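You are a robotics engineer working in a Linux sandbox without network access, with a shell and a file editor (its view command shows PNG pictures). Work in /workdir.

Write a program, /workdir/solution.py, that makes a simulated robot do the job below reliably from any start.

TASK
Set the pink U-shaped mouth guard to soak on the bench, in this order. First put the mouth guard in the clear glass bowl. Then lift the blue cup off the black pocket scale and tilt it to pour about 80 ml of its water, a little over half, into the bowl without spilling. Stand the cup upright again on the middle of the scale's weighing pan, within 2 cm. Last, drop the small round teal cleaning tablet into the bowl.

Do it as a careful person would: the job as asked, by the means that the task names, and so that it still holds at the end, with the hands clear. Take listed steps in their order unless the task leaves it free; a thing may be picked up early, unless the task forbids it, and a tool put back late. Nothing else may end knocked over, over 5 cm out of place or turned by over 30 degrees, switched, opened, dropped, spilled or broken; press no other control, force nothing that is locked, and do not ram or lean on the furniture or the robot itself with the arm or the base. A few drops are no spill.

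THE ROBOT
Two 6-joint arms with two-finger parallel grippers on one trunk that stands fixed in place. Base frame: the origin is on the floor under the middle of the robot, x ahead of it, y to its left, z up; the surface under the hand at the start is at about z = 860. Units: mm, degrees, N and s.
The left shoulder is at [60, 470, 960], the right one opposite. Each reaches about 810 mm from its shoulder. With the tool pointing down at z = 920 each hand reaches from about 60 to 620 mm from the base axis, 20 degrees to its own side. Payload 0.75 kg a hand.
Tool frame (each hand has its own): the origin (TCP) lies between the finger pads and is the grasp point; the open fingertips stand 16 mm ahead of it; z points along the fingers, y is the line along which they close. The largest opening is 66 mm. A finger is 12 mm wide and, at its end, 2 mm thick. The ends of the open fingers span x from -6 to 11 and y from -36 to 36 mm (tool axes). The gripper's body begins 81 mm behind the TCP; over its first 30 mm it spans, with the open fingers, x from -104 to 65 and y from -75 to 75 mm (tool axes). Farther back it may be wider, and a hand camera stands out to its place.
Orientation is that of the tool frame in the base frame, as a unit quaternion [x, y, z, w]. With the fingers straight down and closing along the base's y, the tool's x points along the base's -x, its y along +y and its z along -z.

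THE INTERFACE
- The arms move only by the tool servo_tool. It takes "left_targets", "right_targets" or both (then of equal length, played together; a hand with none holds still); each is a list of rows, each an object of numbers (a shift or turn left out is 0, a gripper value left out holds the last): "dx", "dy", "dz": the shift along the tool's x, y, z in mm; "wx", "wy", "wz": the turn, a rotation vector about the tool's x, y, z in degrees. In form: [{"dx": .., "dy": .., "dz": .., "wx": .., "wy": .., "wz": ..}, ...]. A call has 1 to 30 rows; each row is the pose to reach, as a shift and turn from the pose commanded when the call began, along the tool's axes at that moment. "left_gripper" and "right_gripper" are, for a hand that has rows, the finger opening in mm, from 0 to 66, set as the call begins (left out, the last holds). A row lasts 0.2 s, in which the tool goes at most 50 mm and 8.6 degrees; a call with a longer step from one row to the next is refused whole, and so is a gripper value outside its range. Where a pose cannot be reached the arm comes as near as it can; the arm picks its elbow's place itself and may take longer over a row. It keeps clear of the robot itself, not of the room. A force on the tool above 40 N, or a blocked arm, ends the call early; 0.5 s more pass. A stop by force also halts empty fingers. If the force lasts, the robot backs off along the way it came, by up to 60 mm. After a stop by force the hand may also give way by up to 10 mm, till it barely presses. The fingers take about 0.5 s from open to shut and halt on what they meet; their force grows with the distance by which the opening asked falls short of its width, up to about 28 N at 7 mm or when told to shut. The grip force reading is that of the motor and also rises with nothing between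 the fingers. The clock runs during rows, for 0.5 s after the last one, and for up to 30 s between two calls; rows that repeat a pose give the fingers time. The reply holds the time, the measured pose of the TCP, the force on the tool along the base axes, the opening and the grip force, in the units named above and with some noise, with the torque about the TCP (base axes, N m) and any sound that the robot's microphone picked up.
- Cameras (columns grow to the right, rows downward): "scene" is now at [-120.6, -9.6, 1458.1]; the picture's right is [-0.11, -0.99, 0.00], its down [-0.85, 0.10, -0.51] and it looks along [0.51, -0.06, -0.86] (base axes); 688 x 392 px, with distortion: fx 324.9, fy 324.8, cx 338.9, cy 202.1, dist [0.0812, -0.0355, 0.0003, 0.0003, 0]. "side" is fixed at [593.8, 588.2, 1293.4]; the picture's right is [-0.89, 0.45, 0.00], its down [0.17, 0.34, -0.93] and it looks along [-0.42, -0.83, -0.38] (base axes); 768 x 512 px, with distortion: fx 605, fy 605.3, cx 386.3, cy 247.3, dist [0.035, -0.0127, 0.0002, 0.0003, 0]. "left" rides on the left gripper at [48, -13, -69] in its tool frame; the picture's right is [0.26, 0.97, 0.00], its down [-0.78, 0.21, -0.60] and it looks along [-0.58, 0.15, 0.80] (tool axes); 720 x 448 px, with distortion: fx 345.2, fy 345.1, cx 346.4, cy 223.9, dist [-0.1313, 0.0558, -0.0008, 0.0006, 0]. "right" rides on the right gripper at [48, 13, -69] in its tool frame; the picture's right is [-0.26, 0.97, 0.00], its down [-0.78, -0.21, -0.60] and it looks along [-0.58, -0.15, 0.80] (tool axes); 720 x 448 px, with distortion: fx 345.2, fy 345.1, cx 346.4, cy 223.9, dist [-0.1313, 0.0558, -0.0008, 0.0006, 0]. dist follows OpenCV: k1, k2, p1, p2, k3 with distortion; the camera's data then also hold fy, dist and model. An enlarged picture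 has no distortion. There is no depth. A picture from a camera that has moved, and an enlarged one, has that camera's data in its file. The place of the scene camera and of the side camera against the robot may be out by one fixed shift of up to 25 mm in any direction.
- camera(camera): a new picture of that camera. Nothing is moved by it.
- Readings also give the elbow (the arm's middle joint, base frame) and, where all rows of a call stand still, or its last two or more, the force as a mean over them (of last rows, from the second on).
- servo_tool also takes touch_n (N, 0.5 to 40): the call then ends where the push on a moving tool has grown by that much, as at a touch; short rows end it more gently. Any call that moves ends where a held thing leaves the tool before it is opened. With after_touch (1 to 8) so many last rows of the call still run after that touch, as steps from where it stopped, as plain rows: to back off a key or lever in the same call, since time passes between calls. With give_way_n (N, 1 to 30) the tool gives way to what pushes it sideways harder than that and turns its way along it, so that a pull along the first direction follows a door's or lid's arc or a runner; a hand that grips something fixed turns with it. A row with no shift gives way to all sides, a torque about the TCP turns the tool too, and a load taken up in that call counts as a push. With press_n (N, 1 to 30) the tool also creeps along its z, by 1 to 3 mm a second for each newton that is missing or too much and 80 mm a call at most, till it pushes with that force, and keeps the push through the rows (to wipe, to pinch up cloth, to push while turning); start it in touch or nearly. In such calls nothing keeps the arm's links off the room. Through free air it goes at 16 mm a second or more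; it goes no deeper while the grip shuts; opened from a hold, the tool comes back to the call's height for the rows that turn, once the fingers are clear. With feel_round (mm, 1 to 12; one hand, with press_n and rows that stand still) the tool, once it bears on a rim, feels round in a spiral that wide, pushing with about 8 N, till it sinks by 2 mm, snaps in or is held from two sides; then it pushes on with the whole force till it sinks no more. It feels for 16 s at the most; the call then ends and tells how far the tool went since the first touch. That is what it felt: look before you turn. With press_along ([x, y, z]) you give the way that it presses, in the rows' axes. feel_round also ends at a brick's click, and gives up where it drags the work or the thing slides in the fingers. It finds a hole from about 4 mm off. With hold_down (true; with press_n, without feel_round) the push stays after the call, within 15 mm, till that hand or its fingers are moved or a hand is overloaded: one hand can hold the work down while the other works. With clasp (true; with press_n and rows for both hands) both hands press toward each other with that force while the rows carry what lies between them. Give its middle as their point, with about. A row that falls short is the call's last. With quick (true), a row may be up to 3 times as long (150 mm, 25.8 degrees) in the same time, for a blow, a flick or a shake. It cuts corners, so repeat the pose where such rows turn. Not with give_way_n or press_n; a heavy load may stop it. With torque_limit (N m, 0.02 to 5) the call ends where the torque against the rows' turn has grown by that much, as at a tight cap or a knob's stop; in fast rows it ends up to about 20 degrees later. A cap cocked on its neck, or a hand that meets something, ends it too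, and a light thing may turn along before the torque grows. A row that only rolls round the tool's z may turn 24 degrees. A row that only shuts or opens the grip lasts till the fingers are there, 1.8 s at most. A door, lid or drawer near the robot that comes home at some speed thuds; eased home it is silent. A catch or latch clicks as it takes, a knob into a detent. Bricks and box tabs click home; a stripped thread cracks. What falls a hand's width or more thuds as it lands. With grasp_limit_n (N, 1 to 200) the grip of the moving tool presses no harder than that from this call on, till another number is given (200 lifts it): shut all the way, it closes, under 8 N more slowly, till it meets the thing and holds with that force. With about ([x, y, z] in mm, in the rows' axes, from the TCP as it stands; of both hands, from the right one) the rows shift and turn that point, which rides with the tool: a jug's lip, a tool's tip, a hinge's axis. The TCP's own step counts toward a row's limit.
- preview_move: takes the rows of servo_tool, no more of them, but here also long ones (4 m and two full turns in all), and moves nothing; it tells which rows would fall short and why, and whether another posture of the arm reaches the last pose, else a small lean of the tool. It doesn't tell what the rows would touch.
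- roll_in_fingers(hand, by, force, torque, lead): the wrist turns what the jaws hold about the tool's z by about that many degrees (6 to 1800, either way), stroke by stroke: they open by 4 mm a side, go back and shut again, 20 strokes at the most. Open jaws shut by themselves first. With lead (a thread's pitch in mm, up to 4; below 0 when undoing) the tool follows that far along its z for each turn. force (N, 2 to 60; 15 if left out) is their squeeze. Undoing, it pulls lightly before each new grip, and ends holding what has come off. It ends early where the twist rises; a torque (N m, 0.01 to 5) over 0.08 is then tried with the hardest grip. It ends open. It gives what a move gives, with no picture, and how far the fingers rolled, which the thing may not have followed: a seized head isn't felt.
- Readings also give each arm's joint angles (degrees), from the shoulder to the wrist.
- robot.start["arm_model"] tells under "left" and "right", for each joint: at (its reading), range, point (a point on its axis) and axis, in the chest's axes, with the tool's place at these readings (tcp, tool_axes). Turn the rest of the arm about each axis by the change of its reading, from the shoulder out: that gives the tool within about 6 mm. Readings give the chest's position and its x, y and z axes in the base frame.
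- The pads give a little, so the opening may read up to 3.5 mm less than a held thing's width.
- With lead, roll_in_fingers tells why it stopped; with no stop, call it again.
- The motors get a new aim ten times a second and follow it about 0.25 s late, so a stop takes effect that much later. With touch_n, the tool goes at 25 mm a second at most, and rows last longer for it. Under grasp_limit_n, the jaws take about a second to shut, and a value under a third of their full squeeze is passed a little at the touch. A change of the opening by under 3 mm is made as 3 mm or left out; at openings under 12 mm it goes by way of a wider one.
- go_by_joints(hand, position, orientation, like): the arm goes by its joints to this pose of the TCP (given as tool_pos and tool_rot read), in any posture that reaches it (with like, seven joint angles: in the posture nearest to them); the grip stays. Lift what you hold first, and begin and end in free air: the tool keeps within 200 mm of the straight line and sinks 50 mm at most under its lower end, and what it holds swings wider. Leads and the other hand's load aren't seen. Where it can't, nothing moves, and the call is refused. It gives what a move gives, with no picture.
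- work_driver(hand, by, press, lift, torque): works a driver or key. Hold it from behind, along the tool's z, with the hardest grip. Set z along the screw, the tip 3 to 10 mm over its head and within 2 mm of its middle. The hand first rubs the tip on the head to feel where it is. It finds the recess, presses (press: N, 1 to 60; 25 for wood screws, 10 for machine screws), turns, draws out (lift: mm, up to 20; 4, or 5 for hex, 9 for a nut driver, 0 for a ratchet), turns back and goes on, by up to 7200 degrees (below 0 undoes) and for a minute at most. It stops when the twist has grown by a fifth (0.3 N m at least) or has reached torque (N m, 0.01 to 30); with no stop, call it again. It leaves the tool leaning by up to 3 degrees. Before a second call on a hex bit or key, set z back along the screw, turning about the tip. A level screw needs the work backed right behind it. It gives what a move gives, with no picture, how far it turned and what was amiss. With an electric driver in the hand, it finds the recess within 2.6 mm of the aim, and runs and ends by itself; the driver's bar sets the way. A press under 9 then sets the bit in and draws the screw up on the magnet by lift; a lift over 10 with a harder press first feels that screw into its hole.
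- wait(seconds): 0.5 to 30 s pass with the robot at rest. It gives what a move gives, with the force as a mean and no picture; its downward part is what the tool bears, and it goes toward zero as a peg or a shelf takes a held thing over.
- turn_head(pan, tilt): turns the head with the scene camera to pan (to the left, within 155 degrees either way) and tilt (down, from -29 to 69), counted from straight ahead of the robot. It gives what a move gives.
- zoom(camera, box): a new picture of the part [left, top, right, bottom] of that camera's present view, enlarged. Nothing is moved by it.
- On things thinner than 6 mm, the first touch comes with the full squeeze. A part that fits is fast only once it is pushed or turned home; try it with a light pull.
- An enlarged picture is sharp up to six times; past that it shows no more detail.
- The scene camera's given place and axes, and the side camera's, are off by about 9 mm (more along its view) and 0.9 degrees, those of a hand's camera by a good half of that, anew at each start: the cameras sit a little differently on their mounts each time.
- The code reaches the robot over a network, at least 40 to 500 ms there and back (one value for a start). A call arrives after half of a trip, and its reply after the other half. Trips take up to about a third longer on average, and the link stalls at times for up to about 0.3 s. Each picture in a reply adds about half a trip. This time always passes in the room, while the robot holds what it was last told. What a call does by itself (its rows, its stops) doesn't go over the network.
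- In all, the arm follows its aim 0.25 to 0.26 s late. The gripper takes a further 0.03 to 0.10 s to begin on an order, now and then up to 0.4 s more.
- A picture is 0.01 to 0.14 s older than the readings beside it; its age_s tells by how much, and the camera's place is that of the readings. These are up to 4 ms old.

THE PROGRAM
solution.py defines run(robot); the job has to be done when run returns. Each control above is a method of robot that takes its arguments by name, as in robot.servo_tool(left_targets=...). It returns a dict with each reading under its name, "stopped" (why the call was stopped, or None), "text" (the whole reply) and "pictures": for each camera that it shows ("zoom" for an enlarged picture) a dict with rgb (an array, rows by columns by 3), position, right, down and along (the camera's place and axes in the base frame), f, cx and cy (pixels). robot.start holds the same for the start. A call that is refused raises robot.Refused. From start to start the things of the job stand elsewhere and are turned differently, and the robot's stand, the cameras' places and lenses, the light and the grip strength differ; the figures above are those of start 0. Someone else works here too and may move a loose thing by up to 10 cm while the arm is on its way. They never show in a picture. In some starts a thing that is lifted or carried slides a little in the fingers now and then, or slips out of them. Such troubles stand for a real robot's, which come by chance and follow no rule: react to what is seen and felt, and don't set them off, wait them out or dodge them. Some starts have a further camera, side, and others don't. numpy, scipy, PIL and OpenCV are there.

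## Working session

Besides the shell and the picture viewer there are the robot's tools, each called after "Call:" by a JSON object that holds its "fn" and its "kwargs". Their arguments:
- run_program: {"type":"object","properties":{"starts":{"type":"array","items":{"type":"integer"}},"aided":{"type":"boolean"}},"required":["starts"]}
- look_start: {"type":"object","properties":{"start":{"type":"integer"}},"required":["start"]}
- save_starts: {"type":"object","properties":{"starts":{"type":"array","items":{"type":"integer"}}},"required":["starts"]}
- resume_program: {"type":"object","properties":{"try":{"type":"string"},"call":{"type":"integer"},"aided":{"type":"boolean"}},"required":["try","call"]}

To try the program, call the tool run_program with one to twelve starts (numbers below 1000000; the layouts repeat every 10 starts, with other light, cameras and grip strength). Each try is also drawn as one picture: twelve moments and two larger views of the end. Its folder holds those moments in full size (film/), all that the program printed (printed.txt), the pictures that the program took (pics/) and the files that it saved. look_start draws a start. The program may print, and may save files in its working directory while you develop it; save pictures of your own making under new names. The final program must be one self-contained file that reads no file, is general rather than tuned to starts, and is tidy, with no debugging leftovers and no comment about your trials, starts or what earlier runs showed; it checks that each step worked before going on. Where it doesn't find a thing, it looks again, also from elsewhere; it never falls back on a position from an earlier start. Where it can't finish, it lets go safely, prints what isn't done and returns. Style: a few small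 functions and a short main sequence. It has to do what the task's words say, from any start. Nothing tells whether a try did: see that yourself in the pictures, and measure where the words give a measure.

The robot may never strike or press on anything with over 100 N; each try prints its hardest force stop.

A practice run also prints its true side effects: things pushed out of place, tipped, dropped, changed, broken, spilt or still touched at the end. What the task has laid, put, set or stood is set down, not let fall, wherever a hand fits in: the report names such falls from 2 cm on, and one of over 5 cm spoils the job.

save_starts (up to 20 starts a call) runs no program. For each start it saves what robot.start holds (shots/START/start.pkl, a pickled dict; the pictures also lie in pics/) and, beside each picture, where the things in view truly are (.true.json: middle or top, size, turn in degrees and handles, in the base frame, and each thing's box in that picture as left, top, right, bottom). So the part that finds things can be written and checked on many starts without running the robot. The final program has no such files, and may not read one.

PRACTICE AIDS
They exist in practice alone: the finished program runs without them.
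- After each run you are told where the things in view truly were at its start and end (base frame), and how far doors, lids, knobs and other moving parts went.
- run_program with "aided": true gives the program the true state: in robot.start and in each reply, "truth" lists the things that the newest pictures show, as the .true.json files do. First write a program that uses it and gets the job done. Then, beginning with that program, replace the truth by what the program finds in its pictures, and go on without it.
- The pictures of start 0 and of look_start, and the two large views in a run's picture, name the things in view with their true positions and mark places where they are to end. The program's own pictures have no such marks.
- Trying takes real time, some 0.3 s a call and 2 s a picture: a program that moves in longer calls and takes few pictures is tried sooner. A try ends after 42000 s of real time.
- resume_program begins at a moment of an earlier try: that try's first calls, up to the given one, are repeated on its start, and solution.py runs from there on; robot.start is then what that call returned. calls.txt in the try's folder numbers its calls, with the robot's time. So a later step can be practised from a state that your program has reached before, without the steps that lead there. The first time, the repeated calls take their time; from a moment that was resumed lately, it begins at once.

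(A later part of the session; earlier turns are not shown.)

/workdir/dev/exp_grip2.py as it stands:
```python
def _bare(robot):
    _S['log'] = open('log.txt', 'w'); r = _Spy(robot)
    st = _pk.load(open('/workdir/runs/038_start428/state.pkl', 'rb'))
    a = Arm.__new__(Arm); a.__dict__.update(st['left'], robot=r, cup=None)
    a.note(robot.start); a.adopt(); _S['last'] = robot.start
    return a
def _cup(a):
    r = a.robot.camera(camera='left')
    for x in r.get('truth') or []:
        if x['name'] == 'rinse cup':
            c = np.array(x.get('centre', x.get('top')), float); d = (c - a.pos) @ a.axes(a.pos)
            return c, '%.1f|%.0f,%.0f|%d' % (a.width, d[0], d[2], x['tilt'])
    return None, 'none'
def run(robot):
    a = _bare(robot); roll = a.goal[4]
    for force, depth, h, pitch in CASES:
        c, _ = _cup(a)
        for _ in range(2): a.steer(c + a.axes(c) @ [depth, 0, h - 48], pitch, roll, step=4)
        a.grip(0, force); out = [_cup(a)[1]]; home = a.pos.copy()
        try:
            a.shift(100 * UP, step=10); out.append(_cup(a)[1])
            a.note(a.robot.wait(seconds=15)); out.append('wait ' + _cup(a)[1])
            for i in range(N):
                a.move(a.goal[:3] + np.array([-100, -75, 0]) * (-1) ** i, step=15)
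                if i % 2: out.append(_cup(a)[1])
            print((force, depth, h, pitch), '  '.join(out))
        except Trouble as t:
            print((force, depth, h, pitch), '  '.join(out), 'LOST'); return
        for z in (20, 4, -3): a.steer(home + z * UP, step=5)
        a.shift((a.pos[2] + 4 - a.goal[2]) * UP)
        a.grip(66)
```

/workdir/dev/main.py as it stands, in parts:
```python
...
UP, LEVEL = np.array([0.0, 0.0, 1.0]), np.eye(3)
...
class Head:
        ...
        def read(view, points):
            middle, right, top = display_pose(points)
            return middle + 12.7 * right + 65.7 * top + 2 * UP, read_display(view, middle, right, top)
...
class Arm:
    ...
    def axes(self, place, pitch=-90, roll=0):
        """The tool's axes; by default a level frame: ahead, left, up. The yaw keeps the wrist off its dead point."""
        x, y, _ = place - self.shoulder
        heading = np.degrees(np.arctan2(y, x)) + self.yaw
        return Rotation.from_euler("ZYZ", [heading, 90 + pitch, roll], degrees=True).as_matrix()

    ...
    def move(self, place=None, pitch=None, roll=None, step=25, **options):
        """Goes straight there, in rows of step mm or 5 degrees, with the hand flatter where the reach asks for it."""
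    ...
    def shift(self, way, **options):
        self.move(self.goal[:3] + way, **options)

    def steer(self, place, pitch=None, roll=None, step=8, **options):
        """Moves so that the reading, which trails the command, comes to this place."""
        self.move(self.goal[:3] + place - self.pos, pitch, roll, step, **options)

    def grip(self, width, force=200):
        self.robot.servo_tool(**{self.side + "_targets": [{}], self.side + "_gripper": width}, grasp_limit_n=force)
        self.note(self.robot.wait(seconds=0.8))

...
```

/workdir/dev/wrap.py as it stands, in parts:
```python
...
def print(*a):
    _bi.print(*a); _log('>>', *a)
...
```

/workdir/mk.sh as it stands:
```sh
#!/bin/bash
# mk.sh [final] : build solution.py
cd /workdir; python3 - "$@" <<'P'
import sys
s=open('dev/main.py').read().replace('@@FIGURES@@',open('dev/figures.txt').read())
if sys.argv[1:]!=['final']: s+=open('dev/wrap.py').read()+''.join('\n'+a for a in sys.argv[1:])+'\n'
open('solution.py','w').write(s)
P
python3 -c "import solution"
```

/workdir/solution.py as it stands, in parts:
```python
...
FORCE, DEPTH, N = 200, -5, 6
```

Call:
{"fn": "resume_program", "kwargs": {"try": "038_start425", "call": 72, "aided": true}}

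```text
start 425: the program ran to its end; ended at 84 s after 8 calls; force stops 0; side effects: rinse cup tipped; spilled 135 ml or g; something was spilt; picture: runs/043_start425/film.png
truly, at the start (base frame, mm): mouth guard middle [341.0, -278.0, 865.0], turned -142.0 degrees; glass blending bowl middle [389.0, -14.0, 885.0], turned -135.0 degrees; rinse cup middle [390.0, 165.0, 927.0], turned -86.0 degrees; pocket scale pan top [390.0, 165.0, 879.0], turned -86.0 degrees; cleaning tablet middle [468.0, -180.0, 864.0], turned -39.0 degrees; tare button middle [329.0, 127.0, 879.0], slid to -0.0 (shut 0.0, open 3.0); pocket scale middle [371.0, 164.0, 869.0], turned -86.0 degrees; lipstick cap middle [563.0, 136.0, 910.0], turned -86.0 degrees; lipstick middle [563.0, 136.0, 893.0], turned -86.0 degrees; bronzer compact lid middle [569.0, 36.0, 872.0], turned to -0.0 degrees (shut 0.0, open 120.0); bronzer compact middle [569.0, 36.0, 864.0], turned -86.0 degrees; battery test button middle [576.0, -271.0, 883.0], slid to -0.0 (shut 0.0, open 3.0); battery tester middle [606.0, -247.0, 877.0], turned -86.0 degrees; top middle bench drawer middle [435.0, -32.0, 713.0], slid to 0.0 (shut 0.0, open 359.0); battery contact spring middle [634.0, -220.0, 887.0], slid to -0.0 (shut 0.0, open 3.0); bangle middle [539.0, 353.0, 867.0], turned -86.0 degrees
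truly, at the end (base frame, mm): mouth guard middle [383.0, -20.0, 871.0], turned 121.0 degrees; glass blending bowl middle [388.0, -16.0, 885.0], turned -135.0 degrees; rinse cup middle [431.0, 74.0, 910.0], turned -98.0 degrees; pocket scale pan top [390.0, 165.0, 879.0], turned -86.0 degrees; cleaning tablet middle [468.0, -180.0, 864.0], turned -39.0 degrees; pocket scale middle [371.0, 164.0, 869.0], turned -86.0 degrees; tare button middle [329.0, 127.0, 879.0], slid to -0.0 (shut 0.0, open 3.0); lipstick cap middle [563.0, 136.0, 910.0], turned -86.0 degrees; lipstick middle [563.0, 136.0, 893.0], turned -86.0 degrees; bronzer compact lid middle [569.0, 36.0, 872.0], turned to -0.0 degrees (shut 0.0, open 120.0); bronzer compact middle [569.0, 36.0, 864.0], turned -86.0 degrees; bangle middle [539.0, 353.0, 867.0], turned -86.0 degrees; comb middle [634.0, 200.0, 862.0], turned 4.0 degrees; jewelry dish middle [538.0, 375.0, 868.0], turned -86.0 degrees; silver ring middle [517.0, 413.0, 867.0], turned -86.0 degrees; toothbrush middle [671.0, 81.0, 868.0], turned 4.0 degrees
truly, parts that move: tare button slides from 0 (shut) to 3 (open) mm: -0 at the start, -0 to -0 on the way, -0 at the end; bronzer compact lid turns from 0 (shut) to 120 (open) degrees: -0 at the start, -0 to -0 on the way, -0 at the end; battery test button slides from 0 (shut) to 3 (open) mm: -0 at the start, -0 to -0 on the way, -0 at the end; top middle bench drawer slides from 0 (shut) to 359 (open) mm: 0 at the start, 0 to 0 on the way, 0 at the end; battery contact spring slides from 0 (shut) to 3 (open) mm: -0 at the start, -0 to -0 on the way, -0 at the end; wednesday morning lid turns from 0 (shut) to 110 (open) degrees: -0 at the start, -0 to -0 on the way, -0 at the end; thursday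 morning lid turns from 0 (shut) to 110 (open) degrees: -0 at the start, -0 to -0 on the way, -0 at the end; tuesday morning lid turns from 0 (shut) to 110 (open) degrees: -0 at the start, -0 to -0 on the way, -0 at the end
before t None w 66.0 sq 0.2 cup in level frame [-4.   4.5 27.3] {'yaw': -86.0, 'tilt': 0}
grip t None w 59.2 sq 33.1 cup in level frame [-3.9  4.1 27.9] {'yaw': -87.0, 'tilt': 0}
lost time: 84.3
left_tool_pos: [387.2, 162.9, 1019.9]
left_tool_rot: [0.439, 0.774, -0.256, 0.377]
left_force: [-0.3, 2.4, -0.4]
left_moment: [-0.09, 0.24, -0.17]
left_width: 0.0
left_grip_force: 25.2
left_joint angles: [32.4, -5.5, 0.0, 120.6, 60.7, 28.8, -72.4]
left_elbow: [86.0, 454.0, 1264.0]
right_tool_pos: [304.2, -469.8, 1143.4]
right_tool_rot: [-0.002, 1.0, 0.005, -0.01]
right_force: [-3.4, -0.
lost t None w 0.0 sq 25.2 cup in level frame [  94.2   -6.4 -107.9] {'yaw': -89.0, 'tilt': 50}
```

Call:
{"fn": "resume_program", "kwargs": {"try": "038_start428", "call": 72, "aided": true}}

```text
start 428: the program ran to its end; ended at 94 s after 11 calls; force stops 0; side effects: rinse cup tipped; spilled 149 ml or g; rinse cup was dropped, not set down; something was spilt; picture: runs/044_start428/film.png
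truly, at the start (base frame, mm): mouth guard middle [281.0, -207.0, 865.0], turned 0.0 degrees; glass blending bowl middle [417.0, -36.0, 885.0], turned 127.0 degrees; rinse cup middle [444.0, 135.0, 927.0], turned -96.0 degrees; pocket scale pan top [444.0, 135.0, 879.0], turned -96.0 degrees; cleaning tablet middle [441.0, -192.0, 864.0], turned -107.0 degrees; tare button middle [377.0, 108.0, 879.0], slid to -0.0 (shut 0.0, open 3.0); pocket scale middle [424.0, 137.0, 869.0], turned -96.0 degrees; lipstick cap middle [609.0, 79.0, 910.0], turned -96.0 degrees; lipstick middle [609.0, 79.0, 893.0], turned -96.0 degrees; bronzer compact lid middle [599.0, -21.0, 872.0], turned to -0.0 degrees (shut 0.0, open 120.0); bronzer compact middle [599.0, -21.0, 864.0], turned -96.0 degrees; battery test button middle [557.0, -325.0, 883.0], slid to -0.0 (shut 0.0, open 3.0); top middle bench drawer middle [457.0, -67.0, 713.0], slid to 0.0 (shut 0.0, open 359.0)
truly, at the end (base frame, mm): mouth guard middle [415.0, -41.0, 870.0], turned 138.0 degrees; glass blending bowl middle [415.0, -38.0, 885.0], turned 126.0 degrees; rinse cup middle [507.0, -96.0, 893.0], turned 28.0 degrees; pocket scale pan top [440.0, 137.0, 879.0], turned -95.0 degrees; cleaning tablet middle [441.0, -192.0, 864.0], turned -107.0 degrees; tare button middle [374.0, 109.0, 879.0], slid to -0.0 (shut 0.0, open 3.0); pocket scale middle [421.0, 138.0, 869.0], turned -95.0 degrees; lipstick cap middle [609.0, 79.0, 910.0], turned -96.0 degrees; lipstick middle [609.0, 79.0, 893.0], turned -96.0 degrees; bronzer compact lid middle [600.0, -21.0, 872.0], turned to -0.0 degrees (shut 0.0, open 120.0); bronzer compact middle [600.0, -21.0, 864.0], turned -96.0 degrees; comb middle [690.0, 131.0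, 862.0], turned -6.0 degrees; jewelry dish middle [623.0, 318.0, 868.0], turned -96.0 degrees; wednesday morning lid middle [524.0, -496.0, 884.0], turned to -0.0 degrees (shut 0.0, open 110.0); tuesday morning lid middle [527.0, -470.0, 884.0], turned to -0.0 degrees (shut 0.0, open 110.0); thursday morning lid middle [522.0, -522.0, 884.0], turned to -0.0 degrees (shut 0.0, open 110.0)
truly, parts that move: tare button slides from 0 (shut) to 3 (open) mm: -0 at the start, -0 to -0 on the way, -0 at the end; bronzer compact lid turns from 0 (shut) to 120 (open) degrees: -0 at the start, -0 to -0 on the way, -0 at the end; battery test button slides from 0 (shut) to 3 (open) mm: -0 at the start, -0 to -0 on the way, -0 at the end; top middle bench drawer slides from 0 (shut) to 359 (open) mm: 0 at the start, 0 to 0 on the way, 0 at the end; wednesday morning lid turns from 0 (shut) to 110 (open) degrees: -0 at the start, -0 to -0 on the way, -0 at the end; tuesday morning lid turns from 0 (shut) to 110 (open) degrees: -0 at the start, -0 to -0 on the way, -0 at the end; thursday morning lid turns from 0 (shut) to 110 (open) degrees: -0 at the start, -0 to -0 on the way, -0 at the end; monday morning lid turns from 0 (shut) to 110 (open) degrees: -0 at the start, -0 to -0 on the way, -0 at the end
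before t None w 66.0 sq 0.1 cup in level frame [  9.5 -12.1  29.4] {'yaw': -96.0, 'tilt': 0}
grip t None w 58.2 sq 33.2 cup in level frame [  9.3 -10.6  29.6] {'yaw': -95.0, 'tilt': 0}
lift t None w 58.2 sq 33.0 cup in level frame [ 4.8 -7.  21.2] {'yaw': -96.0, 'tilt': 1}
lost time: 94.0
left_tool_pos: [407.4, 116.6, 1023.8]
left_tool_rot: [0.475, 0.752, -0.253, 0.381]
left_force: [0.8, -2.3, 1.5]
left_moment: [0.09, -0.14, 0.07]
left_width: 0.0
left_grip_force: 24.0
left_joint angles: [36.1, 2.4, 0.0, 110.6, 57.3, 28.7, -71.0]
left_elbow: [117.9, 428.0, 1257.1]
right_tool_pos: [302.5, -471.1, 1145.2]
right_tool_rot: [-0.001, 1.0, 0.007, -0.009]
right_force: [-2.4, 0.3,
lost t None w 0.0 sq 24.0 cup in level frame [ 235.3    1.1 -130.8] {'yaw': 29.0, 'tilt': 86}
```

```bash
cd /workdir && python3 - <<'P'
s=open('dev/exp_grip2.py').read()
open('dev/exp_base.py','w').write(s[:s.index('def run(')])
P
cat > dev/exp_grip3.py <<'P'
def run(robot):
    a = _bare(robot)
    if DEPTH: a.shift(a.axes(a.pos) @ [DEPTH, 0, 0], step=5)
    a.grip(*GRIP); out = ['sq %.0f' % a.squeeze, _cup(a)[1]]
    try:
        for i in range(14):
            a.shift(10 * UP, step=11); out.append('z%.0f ' % a.pos[2] + _cup(a)[1])
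        for i in range(N):
            a.move(a.goal[:3] + np.array([-100, -75, 0]) * (-1) ** i, step=15); out.append(_cup(a)[1])
    except Trouble as t:
        out.append('LOST z%.0f ' % a.pos[2] + _cup(a)[1])
    print('  '.join(out))
P
./mk.sh "$(cat dev/exp_base.py dev/exp_grip3.py)" "N, DEPTH, GRIP = 2, 0, (0, 16)"
```

```text
(no output)
```

Call:
{"fn": "resume_program", "kwargs": {"try": "038_start429", "call": 72, "aided": true}}

```text
start 429: the program ran to its end; ended at 104 s after 35 calls; force stops 0; side effects: rinse cup is still touched; picture: runs/045_start429/film.png
truly, at the start (base frame, mm): mouth guard middle [334.0, -33.0, 865.0], turned 71.0 degrees; glass blending bowl middle [516.0, -42.0, 885.0], turned 119.0 degrees; rinse cup middle [398.0, 219.0, 927.0], turned -85.0 degrees; pocket scale pan top [398.0, 219.0, 879.0], turned -85.0 degrees; cleaning tablet middle [399.0, -224.0, 864.0], turned -132.0 degrees; tare button middle [337.0, 180.0, 879.0], slid to -0.0 (shut 0.0, open 3.0); pocket scale middle [378.0, 217.0, 869.0], turned -85.0 degrees; lipstick cap middle [570.0, 193.0, 910.0], turned -85.0 degrees; lipstick middle [570.0, 193.0, 893.0], turned -85.0 degrees; bronzer compact lid middle [578.0, 93.0, 872.0], turned to -0.0 degrees (shut 0.0, open 120.0); bronzer compact middle [578.0, 93.0, 864.0], turned -85.0 degrees; battery test button middle [591.0, -214.0, 883.0], slid to -0.0 (shut 0.0, open 3.0); sunday morning lid middle [583.0, -309.0, 884.0], turned to -0.0 degrees (shut 0.0, open 110.0); battery tester middle [621.0, -190.0, 877.0], turned -85.0 degrees; top middle bench drawer middle [446.0, 22.0, 713.0], slid to 0.0 (shut 0.0, open 359.0); monday morning lid middle [586.0, -335.0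, 884.0], turned to -0.0 degrees (shut 0.0, open 110.0)
truly, at the end (base frame, mm): mouth guard middle [525.0, -38.0, 870.0], turned 159.0 degrees; glass blending bowl middle [516.0, -42.0, 885.0], turned 119.0 degrees; rinse cup middle [394.0, 220.0, 1058.0], turned -87.0 degrees; pocket scale pan top [398.0, 219.0, 879.0], turned -85.0 degrees; cleaning tablet middle [399.0, -224.0, 864.0], turned -132.0 degrees; pocket scale middle [378.0, 217.0, 869.0], turned -85.0 degrees; tare button middle [337.0, 180.0, 879.0], slid to -0.0 (shut 0.0, open 3.0); lipstick cap middle [570.0, 193.0, 910.0], turned -85.0 degrees; lipstick middle [570.0, 193.0, 893.0], turned -85.0 degrees; bronzer compact lid middle [578.0, 93.0, 872.0], turned to -0.0 degrees (shut 0.0, open 120.0); bronzer compact middle [578.0, 93.0, 864.0], turned -85.0 degrees; comb middle [640.0, 258.0, 862.0], turned 5.0 degrees; jewelry dish middle [541.0, 431.0, 868.0], turned -85.0 degrees; silver ring middle [520.0, 469.0, 867.0], turned -85.0 degrees; toothbrush middle [680.0, 140.0, 868.0], turned 5.0 degrees; gold ring middle [550.0, 472.0, 866.0], turned -85.0 degrees
truly, parts that move: tare button slides from 0 (shut) to 3 (open) mm: -0 at the start, -0 to -0 on the way, -0 at the end; bronzer compact lid turns from 0 (shut) to 120 (open) degrees: -0 at the start, -0 to -0 on the way, -0 at the end; battery test button slides from 0 (shut) to 3 (open) mm: -0 at the start, -0 to -0 on the way, -0 at the end; sunday morning lid turns from 0 (shut) to 110 (open) degrees: -0 at the start, -0 to -0 on the way, -0 at the end; top middle bench drawer slides from 0 (shut) to 359 (open) mm: 0 at the start, 0 to 0 on the way, 0 at the end; monday morning lid turns from 0 (shut) to 110 (open) degrees: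 -0 at the start, -0 to -0 on the way, -0 at the end; friday morning lid turns from 0 (shut) to 110 (open) degrees: -0 at the start, -0 to -0 on the way, -0 at the end; saturday morning lid turns from 0 (shut) to 110 (open) degrees: -0 at the start, -0 to -0 on the way, -0 at the end
sq 14  58.7|2,30|1  z898 58.7|3,29|1  z899 58.7|4,30|3  z909 58.7|4,29|3  z920 58.7|2,29|3  z930 58.7|3,29|3  z940 58.7|3,28|3  z949 58.7|3,28|3  z959 58.7|2,27|3  z969 58.7|2,27|3  z979 58.7|2,26|4  z989 58.7|2,26|4  z998 58.7|1,26|4  z1008 58.7|1,25|4  z1018 58.7|1,25|4  58.7|-0,25|3  58.7|1,25|2
```

```bash
cd /workdir && cat > dev/exp_grip3.py <<'P'
def run(robot):
    a = _bare(robot)
    if DEPTH: a.shift(a.axes(a.pos) @ [DEPTH, 0, 0], step=5)
    if RISE: a.steer(a.pos + RISE * UP, step=5)
    out = [_cup(a)[1]]
    a.grip(*GRIP); out += ['sq %.0f' % a.squeeze, _cup(a)[1]]
    try:
        a.shift(135 * UP, step=10); out.append('z%.0f ' % a.pos[2] + _cup(a)[1])
        for i in range(N):
            a.move(a.goal[:3] + np.array([-100, -75, 0]) * (-1) ** i, step=15); out.append(_cup(a)[1])
    except Trouble as t:
        out.append('LOST z%.0f ' % a.pos[2] + _cup(a)[1])
    print('  '.join(out))
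P
./mk.sh "$(cat dev/exp_base.py dev/exp_grip3.py)" "N, DEPTH, RISE, GRIP = 6, 0, 0, (0, 16)"
```

```text
(no output)
```

Call:
{"fn": "resume_program", "kwargs": {"try": "038_start429", "call": 72, "aided": true}}

```text
start 429: the program ran to its end; ended at 104 s after 18 calls; force stops 0; side effects: rinse cup is still touched; picture: runs/046_start429/film.png
truly, at the start (base frame, mm): mouth guard middle [334.0, -33.0, 865.0], turned 71.0 degrees; glass blending bowl middle [516.0, -42.0, 885.0], turned 119.0 degrees; rinse cup middle [398.0, 219.0, 927.0], turned -85.0 degrees; pocket scale pan top [398.0, 219.0, 879.0], turned -85.0 degrees; cleaning tablet middle [399.0, -224.0, 864.0], turned -132.0 degrees; tare button middle [337.0, 180.0, 879.0], slid to -0.0 (shut 0.0, open 3.0); pocket scale middle [378.0, 217.0, 869.0], turned -85.0 degrees; lipstick cap middle [570.0, 193.0, 910.0], turned -85.0 degrees; lipstick middle [570.0, 193.0, 893.0], turned -85.0 degrees; bronzer compact lid middle [578.0, 93.0, 872.0], turned to -0.0 degrees (shut 0.0, open 120.0); bronzer compact middle [578.0, 93.0, 864.0], turned -85.0 degrees; battery test button middle [591.0, -214.0, 883.0], slid to -0.0 (shut 0.0, open 3.0); sunday morning lid middle [583.0, -309.0, 884.0], turned to -0.0 degrees (shut 0.0, open 110.0); battery tester middle [621.0, -190.0, 877.0], turned -85.0 degrees; top middle bench drawer middle [446.0, 22.0, 713.0], slid to 0.0 (shut 0.0, open 359.0); monday morning lid middle [586.0, -335.0, 884.0], turned to -0.0 degrees (shut 0.0, open 110.0)
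truly, at the end (base frame, mm): mouth guard middle [525.0, -38.0, 870.0], turned 159.0 degrees; glass blending bowl middle [516.0, -42.0, 885.0], turned 119.0 degrees; rinse cup middle [390.0, 227.0, 1053.0], turned -89.0 degrees; pocket scale pan top [398.0, 219.0, 879.0], turned -85.0 degrees; cleaning tablet middle [399.0, -224.0, 864.0], turned -132.0 degrees; pocket scale middle [378.0, 217.0, 869.0], turned -85.0 degrees; tare button middle [337.0, 180.0, 879.0], slid to -0.0 (shut 0.0, open 3.0); lipstick cap middle [570.0, 193.0, 910.0], turned -85.0 degrees; lipstick middle [570.0, 193.0, 893.0], turned -85.0 degrees; bronzer compact lid middle [578.0, 93.0, 872.0], turned to -0.0 degrees (shut 0.0, open 120.0); bronzer compact middle [578.0, 93.0, 864.0], turned -85.0 degrees; comb middle [640.0, 258.0, 862.0], turned 5.0 degrees; jewelry dish middle [541.0, 431.0, 868.0], turned -85.0 degrees; silver ring middle [520.0, 469.0, 867.0], turned -85.0 degrees; toothbrush middle [680.0, 140.0, 868.0], turned 5.0 degrees; gold ring middle [550.0, 472.0, 866.0], turned -85.0 degrees
truly, parts that move: tare button slides from 0 (shut) to 3 (open) mm: -0 at the start, -0 to -0 on the way, -0 at the end; bronzer compact lid turns from 0 (shut) to 120 (open) degrees: -0 at the start, -0 to -0 on the way, -0 at the end; battery test button slides from 0 (shut) to 3 (open) mm: -0 at the start, -0 to -0 on the way, -0 at the end; sunday morning lid turns from 0 (shut) to 110 (open) degrees: -0 at the start, -0 to -0 on the way, -0 at the end; top middle bench drawer slides from 0 (shut) to 359 (open) mm: 0 at the start, 0 to 0 on the way, 0 at the end; monday morning lid turns from 0 (shut) to 110 (open) degrees: -0 at the start, -0 to -0 on the way, -0 at the end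; friday morning lid turns from 0 (shut) to 110 (open) degrees: -0 at the start, -0 to -0 on the way, -0 at the end; saturday morning lid turns from 0 (shut) to 110 (open) degrees: -0 at the start, -0 to -0 on the way, -0 at the end
65.9|3,30|0  sq 15  58.7|2,30|1  z1013 58.7|2,26|4  58.7|-1,25|3  58.7|1,25|2  58.7|-0,25|3  58.3|-4,25|3  57.2|-4,25|4  56.5|-8,25|3
```

Call:
{"fn": "resume_program", "kwargs": {"try": "038_start425", "call": 72, "aided": true}}

```text
start 425: the program ran to its end; ended at 96 s after 18 calls; force stops 0; side effects: rinse cup is still touched; picture: runs/047_start425/film.png
truly, at the start (base frame, mm): mouth guard middle [341.0, -278.0, 865.0], turned -142.0 degrees; glass blending bowl middle [389.0, -14.0, 885.0], turned -135.0 degrees; rinse cup middle [390.0, 165.0, 927.0], turned -86.0 degrees; pocket scale pan top [390.0, 165.0, 879.0], turned -86.0 degrees; cleaning tablet middle [468.0, -180.0, 864.0], turned -39.0 degrees; tare button middle [329.0, 127.0, 879.0], slid to -0.0 (shut 0.0, open 3.0); pocket scale middle [371.0, 164.0, 869.0], turned -86.0 degrees; lipstick cap middle [563.0, 136.0, 910.0], turned -86.0 degrees; lipstick middle [563.0, 136.0, 893.0], turned -86.0 degrees; bronzer compact lid middle [569.0, 36.0, 872.0], turned to -0.0 degrees (shut 0.0, open 120.0); bronzer compact middle [569.0, 36.0, 864.0], turned -86.0 degrees; battery test button middle [576.0, -271.0, 883.0], slid to -0.0 (shut 0.0, open 3.0); battery tester middle [606.0, -247.0, 877.0], turned -86.0 degrees; top middle bench drawer middle [435.0, -32.0, 713.0], slid to 0.0 (shut 0.0, open 359.0); battery contact spring middle [634.0, -220.0, 887.0], slid to -0.0 (shut 0.0, open 3.0); bangle middle [539.0, 353.0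, 867.0], turned -86.0 degrees
truly, at the end (base frame, mm): mouth guard middle [386.0, -15.0, 870.0], turned 141.0 degrees; glass blending bowl middle [389.0, -14.0, 885.0], turned -135.0 degrees; rinse cup middle [381.0, 171.0, 1001.0], turned -95.0 degrees; pocket scale pan top [390.0, 165.0, 879.0], turned -86.0 degrees; cleaning tablet middle [468.0, -180.0, 864.0], turned -39.0 degrees; pocket scale middle [371.0, 164.0, 869.0], turned -86.0 degrees; tare button middle [329.0, 127.0, 879.0], slid to -0.0 (shut 0.0, open 3.0); lipstick cap middle [563.0, 136.0, 910.0], turned -86.0 degrees; lipstick middle [563.0, 136.0, 893.0], turned -86.0 degrees; bronzer compact lid middle [569.0, 36.0, 872.0], turned to -0.0 degrees (shut 0.0, open 120.0); bronzer compact middle [569.0, 36.0, 864.0], turned -86.0 degrees; bangle middle [539.0, 353.0, 867.0], turned -86.0 degrees; comb middle [634.0, 200.0, 862.0], turned 4.0 degrees; jewelry dish middle [538.0, 375.0, 868.0], turned -86.0 degrees; silver ring middle [517.0, 413.0, 867.0], turned -86.0 degrees; toothbrush middle [671.0, 81.0, 868.0], turned 4.0 degrees
truly, parts that move: tare button slides from 0 (shut) to 3 (open) mm: -0 at the start, -0 to -0 on the way, -0 at the end; bronzer compact lid turns from 0 (shut) to 120 (open) degrees: -0 at the start, -0 to -0 on the way, -0 at the end; battery test button slides from 0 (shut) to 3 (open) mm: -0 at the start, -0 to -0 on the way, -0 at the end; top middle bench drawer slides from 0 (shut) to 359 (open) mm: 0 at the start, 0 to 0 on the way, 0 at the end; battery contact spring slides from 0 (shut) to 3 (open) mm: -0 at the start, -0 to -0 on the way, -0 at the end; wednesday morning lid turns from 0 (shut) to 110 (open) degrees: -0 at the start, -0 to -0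 on the way, -0 at the end; thursday morning lid turns from 0 (shut) to 110 (open) degrees: -0 at the start, -0 to -0 on the way, -0 at the end; tuesday morning lid turns from 0 (shut) to 110 (open) degrees: -0 at the start, -0 to -0 on the way, -0 at the end
66.0|-4,26|0  sq 16  59.0|-6,26|1  z1015 62.4|-16,-25|3  61.8|-15,-25|6  61.8|-16,-24|6  61.8|-15,-25|6  61.8|-16,-25|6  61.7|-14,-25|8  61.7|-15,-25|9
```

Call:
{"fn": "resume_program", "kwargs": {"try": "038_start428", "call": 72, "aided": true}}

```text
start 428: the program ran to its end; ended at 90 s after 6 calls; force stops 0; side effects: rinse cup tipped; spilled 150 ml or g; something was spilt; picture: runs/048_start428/film.png
truly, at the start (base frame, mm): mouth guard middle [281.0, -207.0, 865.0], turned 0.0 degrees; glass blending bowl middle [417.0, -36.0, 885.0], turned 127.0 degrees; rinse cup middle [444.0, 135.0, 927.0], turned -96.0 degrees; pocket scale pan top [444.0, 135.0, 879.0], turned -96.0 degrees; cleaning tablet middle [441.0, -192.0, 864.0], turned -107.0 degrees; tare button middle [377.0, 108.0, 879.0], slid to -0.0 (shut 0.0, open 3.0); pocket scale middle [424.0, 137.0, 869.0], turned -96.0 degrees; lipstick cap middle [609.0, 79.0, 910.0], turned -96.0 degrees; lipstick middle [609.0, 79.0, 893.0], turned -96.0 degrees; bronzer compact lid middle [599.0, -21.0, 872.0], turned to -0.0 degrees (shut 0.0, open 120.0); bronzer compact middle [599.0, -21.0, 864.0], turned -96.0 degrees; battery test button middle [557.0, -325.0, 883.0], slid to -0.0 (shut 0.0, open 3.0); top middle bench drawer middle [457.0, -67.0, 713.0], slid to 0.0 (shut 0.0, open 359.0)
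truly, at the end (base frame, mm): mouth guard middle [415.0, -41.0, 870.0], turned 138.0 degrees; glass blending bowl middle [415.0, -38.0, 885.0], turned 126.0 degrees; rinse cup middle [720.0, -337.0, 893.0], turned 84.0 degrees; pocket scale pan top [444.0, 135.0, 879.0], turned -96.0 degrees; cleaning tablet middle [441.0, -192.0, 864.0], turned -107.0 degrees; pocket scale middle [424.0, 137.0, 869.0], turned -96.0 degrees; tare button middle [377.0, 108.0, 879.0], slid to -0.0 (shut 0.0, open 3.0); lipstick cap middle [609.0, 79.0, 910.0], turned -96.0 degrees; lipstick middle [609.0, 79.0, 893.0], turned -96.0 degrees; bronzer compact lid middle [599.0, -21.0, 872.0], turned to -0.0 degrees (shut 0.0, open 120.0); bronzer compact middle [599.0, -21.0, 864.0], turned -96.0 degrees; comb middle [690.0, 131.0, 862.0], turned -6.0 degrees; jewelry dish middle [623.0, 318.0, 868.0], turned -96.0 degrees; silver ring middle [609.0, 360.0, 867.0], turned -96.0 degrees; toothbrush middle [707.0, 7.0, 868.0], turned -6.0 degrees; gold ring middle [639.0, 357.0, 866.0], turned -96.0 degrees
truly, parts that move: tare button slides from 0 (shut) to 3 (open) mm: -0 at the start, -0 to -0 on the way, -0 at the end; bronzer compact lid turns from 0 (shut) to 120 (open) degrees: -0 at the start, -0 to -0 on the way, -0 at the end; battery test button slides from 0 (shut) to 3 (open) mm: -0 at the start, -0 to -0 on the way, -0 at the end; top middle bench drawer slides from 0 (shut) to 359 (open) mm: 0 at the start, 0 to 0 on the way, 0 at the end
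66.0|8,27|0  sq 16  58.5|8,27|0  LOST z1016 29.4|552,-123|86
```

Call:
{"fn": "resume_program", "kwargs": {"try": "038_start426", "call": 72, "aided": true}}

```text
start 426: the program ran to its end; ended at 120 s after 18 calls; force stops 0; side effects: rinse cup is still touched; picture: runs/049_start426/film.png
truly, at the start (base frame, mm): mouth guard middle [333.0, -308.0, 865.0], turned -123.0 degrees; glass blending bowl middle [375.0, -131.0, 885.0], turned -86.0 degrees; rinse cup middle [440.0, 82.0, 927.0], turned -96.0 degrees; pocket scale pan top [440.0, 82.0, 879.0], turned -96.0 degrees; cleaning tablet middle [478.0, -225.0, 864.0], turned -27.0 degrees; tare button middle [372.0, 55.0, 879.0], slid to -0.0 (shut 0.0, open 3.0); pocket scale middle [420.0, 84.0, 869.0], turned -96.0 degrees; lipstick cap middle [605.0, 25.0, 910.0], turned -96.0 degrees; lipstick middle [605.0, 25.0, 893.0], turned -96.0 degrees; bronzer compact lid middle [595.0, -74.0, 872.0], turned to -0.0 degrees (shut 0.0, open 120.0); bronzer compact middle [595.0, -74.0, 864.0], turned -96.0 degrees; battery test button middle [552.0, -379.0, 883.0], slid to -0.0 (shut 0.0, open 3.0); battery tester middle [586.0, -360.0, 877.0], turned -96.0 degrees; sunday morning lid middle [527.0, -470.0, 884.0], turned to -0.0 degrees (shut 0.0, open 110.0)
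truly, at the end (base frame, mm): mouth guard middle [374.0, -134.0, 870.0], turned 125.0 degrees; glass blending bowl middle [375.0, -131.0, 885.0], turned -86.0 degrees; rinse cup middle [440.0, 78.0, 1050.0], turned -96.0 degrees; pocket scale pan top [440.0, 82.0, 879.0], turned -96.0 degrees; cleaning tablet middle [478.0, -225.0, 864.0], turned -27.0 degrees; pocket scale middle [420.0, 84.0, 869.0], turned -96.0 degrees; tare button middle [372.0, 55.0, 879.0], slid to -0.0 (shut 0.0, open 3.0); lipstick cap middle [605.0, 25.0, 910.0], turned -96.0 degrees; lipstick middle [605.0, 25.0, 893.0], turned -96.0 degrees; bronzer compact lid middle [595.0, -74.0, 872.0], turned to -0.0 degrees (shut 0.0, open 120.0); bronzer compact middle [595.0, -74.0, 864.0], turned -96.0 degrees; bangle middle [617.0, 243.0, 867.0], turned -96.0 degrees; comb middle [685.0, 77.0, 862.0], turned -6.0 degrees; jewelry dish middle [619.0, 265.0, 868.0], turned -96.0 degrees; toothbrush middle [703.0, -46.0, 868.0], turned -6.0 degrees; monday morning lid middle [524.0, -496.0, 884.0], turned to -0.0 degrees (shut 0.0, open 110.0)
truly, parts that move: tare button slides from 0 (shut) to 3 (open) mm: -0 at the start, -0 to -0 on the way, -0 at the end; bronzer compact lid turns from 0 (shut) to 120 (open) degrees: -0 at the start, -0 to -0 on the way, -0 at the end; battery test button slides from 0 (shut) to 3 (open) mm: -0 at the start, -0 to -0 on the way, -0 at the end; sunday morning lid turns from 0 (shut) to 110 (open) degrees: -0 at the start, -0 to -0 on the way, -0 at the end; top middle bench drawer slides from 0 (shut) to 359 (open) mm: 0 at the start, 0 to 0 on the way, 0 at the end; monday morning lid turns from 0 (shut) to 110 (open) degrees: -0 at the start, -0 to -0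 on the way, -0 at the end; sanitizer start button slides from 0 (shut) to 3 (open) mm: -0 at the start, -0 to -0 on the way, -0 at the end; tuesday morning lid turns from 0 (shut) to 110 (open) degrees: -0 at the start, -0 to -0 on the way, -0 at the end
66.0|-7,25|0  sq 14  58.4|-8,25|0  z1010 58.4|-6,29|1  58.4|-4,30|1  58.4|-6,29|1  58.4|-4,30|1  58.4|-6,29|1  58.4|-5,30|1  58.4|-6,30|1
```

```bash
cd /workdir && ./mk.sh "$(cat dev/exp_base.py dev/exp_grip3.py)" "N, DEPTH, RISE, GRIP = 6, 16, 35, (0, 16)"
```

```text
(no output)
```

Call:
{"fn": "resume_program", "kwargs": {"try": "038_start428", "call": 72, "aided": true}}

```text
start 428: the program ran to its end; ended at 108 s after 20 calls; force stops 0; side effects: rinse cup is still touched; picture: runs/050_start428/film.png
truly, at the start (base frame, mm): mouth guard middle [281.0, -207.0, 865.0], turned 0.0 degrees; glass blending bowl middle [417.0, -36.0, 885.0], turned 127.0 degrees; rinse cup middle [444.0, 135.0, 927.0], turned -96.0 degrees; pocket scale pan top [444.0, 135.0, 879.0], turned -96.0 degrees; cleaning tablet middle [441.0, -192.0, 864.0], turned -107.0 degrees; tare button middle [377.0, 108.0, 879.0], slid to -0.0 (shut 0.0, open 3.0); pocket scale middle [424.0, 137.0, 869.0], turned -96.0 degrees; lipstick cap middle [609.0, 79.0, 910.0], turned -96.0 degrees; lipstick middle [609.0, 79.0, 893.0], turned -96.0 degrees; bronzer compact lid middle [599.0, -21.0, 872.0], turned to -0.0 degrees (shut 0.0, open 120.0); bronzer compact middle [599.0, -21.0, 864.0], turned -96.0 degrees; battery test button middle [557.0, -325.0, 883.0], slid to -0.0 (shut 0.0, open 3.0); top middle bench drawer middle [457.0, -67.0, 713.0], slid to 0.0 (shut 0.0, open 359.0)
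truly, at the end (base frame, mm): mouth guard middle [415.0, -41.0, 870.0], turned 138.0 degrees; glass blending bowl middle [415.0, -38.0, 885.0], turned 126.0 degrees; rinse cup middle [446.0, 140.0, 1070.0], turned -95.0 degrees; pocket scale pan top [444.0, 135.0, 879.0], turned -96.0 degrees; cleaning tablet middle [441.0, -192.0, 864.0], turned -107.0 degrees; pocket scale middle [424.0, 137.0, 869.0], turned -96.0 degrees; tare button middle [377.0, 108.0, 879.0], slid to -0.0 (shut 0.0, open 3.0); lipstick cap middle [609.0, 79.0, 910.0], turned -96.0 degrees; lipstick middle [609.0, 79.0, 893.0], turned -96.0 degrees; bronzer compact lid middle [599.0, -21.0, 872.0], turned to -0.0 degrees (shut 0.0, open 120.0); bronzer compact middle [599.0, -21.0, 864.0], turned -96.0 degrees; bangle middle [621.0, 296.0, 867.0], turned -96.0 degrees; comb middle [690.0, 131.0, 862.0], turned -6.0 degrees; jewelry dish middle [623.0, 318.0, 868.0], turned -96.0 degrees; toothbrush middle [707.0, 7.0, 868.0], turned -6.0 degrees; silver ring middle [609.0, 360.0, 867.0], turned -96.0 degrees
truly, parts that move: tare button slides from 0 (shut) to 3 (open) mm: -0 at the start, -0 to -0 on the way, -0 at the end; bronzer compact lid turns from 0 (shut) to 120 (open) degrees: -0 at the start, -0 to -0 on the way, -0 at the end; battery test button slides from 0 (shut) to 3 (open) mm: -0 at the start, -0 to -0 on the way, -0 at the end; top middle bench drawer slides from 0 (shut) to 359 (open) mm: 0 at the start, 0 to 0 on the way, 0 at the end; wednesday morning lid turns from 0 (shut) to 110 (open) degrees: -0 at the start, -0 to -0 on the way, -0 at the end; tuesday morning lid turns from 0 (shut) to 110 (open) degrees: -0 at the start, -0 to -0 on the way, -0 at the end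; thursday morning lid turns from 0 (shut) to 110 (open) degrees: -0 at the start, -0 to -0 on the way, -0 at the end; monday morning lid turns from 0 (shut) to 110 (open) degrees: -0 at the start, -0 to -0 on the way, -0 at the end
66.0|-5,12|0  sq 15  57.2|-6,11|0  z1045 57.2|-8,6|2  57.2|-10,5|2  56.9|-9,5|1  56.9|-10,4|3  56.9|-10,6|1  56.9|-10,5|3  56.9|-10,6|1
```

Call:
{"fn": "resume_program", "kwargs": {"try": "038_start425", "call": 72, "aided": true}}

```text
start 425: the program ran to its end; ended at 100 s after 20 calls; force stops 0; side effects: rinse cup is still touched; picture: runs/051_start425/film.png
truly, at the start (base frame, mm): mouth guard middle [341.0, -278.0, 865.0], turned -142.0 degrees; glass blending bowl middle [389.0, -14.0, 885.0], turned -135.0 degrees; rinse cup middle [390.0, 165.0, 927.0], turned -86.0 degrees; pocket scale pan top [390.0, 165.0, 879.0], turned -86.0 degrees; cleaning tablet middle [468.0, -180.0, 864.0], turned -39.0 degrees; tare button middle [329.0, 127.0, 879.0], slid to -0.0 (shut 0.0, open 3.0); pocket scale middle [371.0, 164.0, 869.0], turned -86.0 degrees; lipstick cap middle [563.0, 136.0, 910.0], turned -86.0 degrees; lipstick middle [563.0, 136.0, 893.0], turned -86.0 degrees; bronzer compact lid middle [569.0, 36.0, 872.0], turned to -0.0 degrees (shut 0.0, open 120.0); bronzer compact middle [569.0, 36.0, 864.0], turned -86.0 degrees; battery test button middle [576.0, -271.0, 883.0], slid to -0.0 (shut 0.0, open 3.0); battery tester middle [606.0, -247.0, 877.0], turned -86.0 degrees; top middle bench drawer middle [435.0, -32.0, 713.0], slid to 0.0 (shut 0.0, open 359.0); battery contact spring middle [634.0, -220.0, 887.0], slid to -0.0 (shut 0.0, open 3.0); bangle middle [539.0, 353.0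, 867.0], turned -86.0 degrees
truly, at the end (base frame, mm): mouth guard middle [386.0, -15.0, 870.0], turned 141.0 degrees; glass blending bowl middle [389.0, -14.0, 885.0], turned -135.0 degrees; rinse cup middle [389.0, 159.0, 1068.0], turned -86.0 degrees; pocket scale pan top [390.0, 165.0, 879.0], turned -86.0 degrees; cleaning tablet middle [468.0, -180.0, 864.0], turned -39.0 degrees; pocket scale middle [370.0, 164.0, 869.0], turned -86.0 degrees; tare button middle [329.0, 127.0, 879.0], slid to -0.0 (shut 0.0, open 3.0); lipstick cap middle [563.0, 136.0, 910.0], turned -86.0 degrees; lipstick middle [563.0, 136.0, 893.0], turned -86.0 degrees; bronzer compact lid middle [569.0, 36.0, 872.0], turned to -0.0 degrees (shut 0.0, open 120.0); bronzer compact middle [569.0, 36.0, 864.0], turned -86.0 degrees; comb middle [634.0, 200.0, 862.0], turned 4.0 degrees; bangle middle [539.0, 353.0, 867.0], turned -86.0 degrees; jewelry dish middle [538.0, 375.0, 868.0], turned -86.0 degrees; toothbrush middle [671.0, 81.0, 868.0], turned 4.0 degrees; silver ring middle [517.0, 413.0, 867.0], turned -86.0 degrees
truly, parts that move: tare button slides from 0 (shut) to 3 (open) mm: -0 at the start, -0 to -0 on the way, -0 at the end; bronzer compact lid turns from 0 (shut) to 120 (open) degrees: -0 at the start, -0 to -0 on the way, -0 at the end; battery test button slides from 0 (shut) to 3 (open) mm: -0 at the start, -0 to -0 on the way, -0 at the end; top middle bench drawer slides from 0 (shut) to 359 (open) mm: 0 at the start, 0 to 0 on the way, 0 at the end; battery contact spring slides from 0 (shut) to 3 (open) mm: -0 at the start, -0 to -0 on the way, -0 at the end; wednesday morning lid turns from 0 (shut) to 110 (open) degrees: -0 at the start, -0 to -0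 on the way, -0 at the end; thursday morning lid turns from 0 (shut) to 110 (open) degrees: -0 at the start, -0 to -0 on the way, -0 at the end; tuesday morning lid turns from 0 (shut) to 110 (open) degrees: -0 at the start, -0 to -0 on the way, -0 at the end
66.0|-18,9|0  sq 16  59.3|-18,8|1  z1049 59.3|-17,10|2  59.3|-16,10|2  59.3|-17,9|1  59.3|-16,10|1  59.3|-17,10|1  59.3|-17,10|1  59.3|-17,10|1
```

Call:
{"fn": "resume_program", "kwargs": {"try": "038_start429", "call": 72, "aided": true}}

```text
start 429: the program ran to its end; ended at 99 s after 14 calls; force stops 0; side effects: rinse cup tipped; spilled 146 ml or g; something was spilt; picture: runs/052_start429/film.png
truly, at the start (base frame, mm): mouth guard middle [334.0, -33.0, 865.0], turned 71.0 degrees; glass blending bowl middle [516.0, -42.0, 885.0], turned 119.0 degrees; rinse cup middle [398.0, 219.0, 927.0], turned -85.0 degrees; pocket scale pan top [398.0, 219.0, 879.0], turned -85.0 degrees; cleaning tablet middle [399.0, -224.0, 864.0], turned -132.0 degrees; tare button middle [337.0, 180.0, 879.0], slid to -0.0 (shut 0.0, open 3.0); pocket scale middle [378.0, 217.0, 869.0], turned -85.0 degrees; lipstick cap middle [570.0, 193.0, 910.0], turned -85.0 degrees; lipstick middle [570.0, 193.0, 893.0], turned -85.0 degrees; bronzer compact lid middle [578.0, 93.0, 872.0], turned to -0.0 degrees (shut 0.0, open 120.0); bronzer compact middle [578.0, 93.0, 864.0], turned -85.0 degrees; battery test button middle [591.0, -214.0, 883.0], slid to -0.0 (shut 0.0, open 3.0); sunday morning lid middle [583.0, -309.0, 884.0], turned to -0.0 degrees (shut 0.0, open 110.0); battery tester middle [621.0, -190.0, 877.0], turned -85.0 degrees; top middle bench drawer middle [446.0, 22.0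, 713.0], slid to 0.0 (shut 0.0, open 359.0); monday morning lid middle [586.0, -335.0, 884.0], turned to -0.0 degrees (shut 0.0, open 110.0)
truly, at the end (base frame, mm): mouth guard middle [526.0, -38.0, 870.0], turned 159.0 degrees; glass blending bowl middle [516.0, -42.0, 885.0], turned 119.0 degrees; rinse cup middle [407.0, 115.0, 892.0], turned 33.0 degrees; pocket scale pan top [397.0, 220.0, 879.0], turned -85.0 degrees; cleaning tablet middle [401.0, -228.0, 864.0], turned -133.0 degrees; pocket scale middle [378.0, 218.0, 869.0], turned -85.0 degrees; tare button middle [337.0, 180.0, 879.0], slid to -0.0 (shut 0.0, open 3.0); lipstick cap middle [570.0, 193.0, 910.0], turned -85.0 degrees; lipstick middle [570.0, 193.0, 893.0], turned -85.0 degrees; bronzer compact lid middle [578.0, 93.0, 872.0], turned to -0.0 degrees (shut 0.0, open 120.0); bronzer compact middle [578.0, 93.0, 864.0], turned -85.0 degrees; comb middle [640.0, 258.0, 862.0], turned 5.0 degrees; bangle middle [543.0, 409.0, 867.0], turned -85.0 degrees; jewelry dish middle [541.0, 431.0, 868.0], turned -85.0 degrees; toothbrush middle [680.0, 140.0, 868.0], turned 5.0 degrees; silver ring middle [520.0, 469.0, 867.0], turned -85.0 degrees
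truly, parts that move: tare button slides from 0 (shut) to 3 (open) mm: -0 at the start, -0 to -0 on the way, -0 at the end; bronzer compact lid turns from 0 (shut) to 120 (open) degrees: -0 at the start, -0 to -0 on the way, -0 at the end; battery test button slides from 0 (shut) to 3 (open) mm: -0 at the start, -0 to -0 on the way, -0 at the end; sunday morning lid turns from 0 (shut) to 110 (open) degrees: -0 at the start, -0 to -0 on the way, -0 at the end; top middle bench drawer slides from 0 (shut) to 359 (open) mm: 0 at the start, 0 to 0 on the way, 0 at the end; monday morning lid turns from 0 (shut) to 110 (open) degrees: -0 at the start, -0 to -0 on the way, -0 at the end; friday morning lid turns from 0 (shut) to 110 (open) degrees: -0 at the start, -0 to -0 on the way, -0 at the end; saturday morning lid turns from 0 (shut) to 110 (open) degrees: -0 at the start, -0 to -0 on the way, -0 at the end
65.9|-9,9|0  sq 14  58.7|-10,9|2  z1048 62.6|-9,-50|22  62.6|-9,-51|23  62.3|-14,-68|24  LOST z1064 14.8|78,-172|87
```

Call:
{"fn": "resume_program", "kwargs": {"try": "038_start426", "call": 72, "aided": true}}

```text
start 426: the program ran to its end; ended at 125 s after 20 calls; force stops 0; side effects: rinse cup is still touched; picture: runs/053_start426/film.png
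truly, at the start (base frame, mm): mouth guard middle [333.0, -308.0, 865.0], turned -123.0 degrees; glass blending bowl middle [375.0, -131.0, 885.0], turned -86.0 degrees; rinse cup middle [440.0, 82.0, 927.0], turned -96.0 degrees; pocket scale pan top [440.0, 82.0, 879.0], turned -96.0 degrees; cleaning tablet middle [478.0, -225.0, 864.0], turned -27.0 degrees; tare button middle [372.0, 55.0, 879.0], slid to -0.0 (shut 0.0, open 3.0); pocket scale middle [420.0, 84.0, 869.0], turned -96.0 degrees; lipstick cap middle [605.0, 25.0, 910.0], turned -96.0 degrees; lipstick middle [605.0, 25.0, 893.0], turned -96.0 degrees; bronzer compact lid middle [595.0, -74.0, 872.0], turned to -0.0 degrees (shut 0.0, open 120.0); bronzer compact middle [595.0, -74.0, 864.0], turned -96.0 degrees; battery test button middle [552.0, -379.0, 883.0], slid to -0.0 (shut 0.0, open 3.0); battery tester middle [586.0, -360.0, 877.0], turned -96.0 degrees; sunday morning lid middle [527.0, -470.0, 884.0], turned to -0.0 degrees (shut 0.0, open 110.0)
truly, at the end (base frame, mm): mouth guard middle [374.0, -134.0, 870.0], turned 125.0 degrees; glass blending bowl middle [375.0, -131.0, 885.0], turned -86.0 degrees; rinse cup middle [444.0, 74.0, 1068.0], turned -97.0 degrees; pocket scale pan top [440.0, 82.0, 879.0], turned -96.0 degrees; cleaning tablet middle [478.0, -225.0, 864.0], turned -27.0 degrees; pocket scale middle [420.0, 84.0, 869.0], turned -96.0 degrees; tare button middle [372.0, 55.0, 879.0], slid to -0.0 (shut 0.0, open 3.0); lipstick cap middle [605.0, 25.0, 910.0], turned -96.0 degrees; lipstick middle [605.0, 25.0, 893.0], turned -96.0 degrees; bronzer compact lid middle [595.0, -74.0, 872.0], turned to -0.0 degrees (shut 0.0, open 120.0); bronzer compact middle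 [595.0, -74.0, 864.0], turned -96.0 degrees; comb middle [685.0, 77.0, 862.0], turned -6.0 degrees; bangle middle [617.0, 243.0, 867.0], turned -96.0 degrees; jewelry dish middle [619.0, 265.0, 868.0], turned -96.0 degrees; toothbrush middle [703.0, -46.0, 868.0], turned -6.0 degrees; monday morning lid middle [524.0, -496.0, 884.0], turned to -0.0 degrees (shut 0.0, open 110.0)
truly, parts that move: tare button slides from 0 (shut) to 3 (open) mm: -0 at the start, -0 to -0 on the way, -0 at the end; bronzer compact lid turns from 0 (shut) to 120 (open) degrees: -0 at the start, -0 to -0 on the way, -0 at the end; battery test button slides from 0 (shut) to 3 (open) mm: -0 at the start, -0 to -0 on the way, -0 at the end; sunday morning lid turns from 0 (shut) to 110 (open) degrees: -0 at the start, -0 to -0 on the way, -0 at the end; top middle bench drawer slides from 0 (shut) to 359 (open) mm: 0 at the start, 0 to 0 on the way, 0 at the end; monday morning lid turns from 0 (shut) to 110 (open) degrees: -0 at the start, -0 to -0 on the way, -0 at the end; tuesday morning lid turns from 0 (shut) to 110 (open) degrees: -0 at the start, -0 to -0 on the way, -0 at the end; wednesday morning lid turns from 0 (shut) to 110 (open) degrees: -0 at the start, -0 to -0 on the way, -0 at the end
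66.0|-17,13|0  sq 14  57.3|-18,12|1  z1044 57.3|-16,16|1  57.3|-15,16|1  57.3|-16,16|2  57.3|-14,17|1  57.3|-17,15|2  57.3|-15,17|2  57.3|-16,16|1
```

```bash
cd /workdir && cat > dev/exp_grip4.py <<'P'
def run(robot):
    a = _bare(robot); roll = a.goal[4]; c0, _ = _cup(a)
    for k, depth in enumerate(DEPTHS):
        out = []
        for h in HS[::(-1) ** k]:
            for _ in range(3): a.steer(c0 + a.axes(c0) @ [depth, 0, h - 48], PITCH, roll, step=5)
            a.grip(0, 16); c, s = _cup(a); d = (c - a.pos) @ a.axes(a.pos)
            out.append('%.0f,%.0f:%.1f%s' % (-d[0], 48 - d[2], a.width, '' if s.endswith('|0') else '(' + s.split('|')[-1] + ')'))
            a.grip(66); c0 = c
        print('  '.join(out[::(-1) ** k]))
P
./mk.sh "$(cat dev/exp_base.py dev/exp_grip4.py)" "PITCH, DEPTHS, HS = 35, (-10, -3, 4, 11, 18, 25, 32), (20, 30, 40, 50, 60, 70, 80, 90)"
```

```text
(no output)
```

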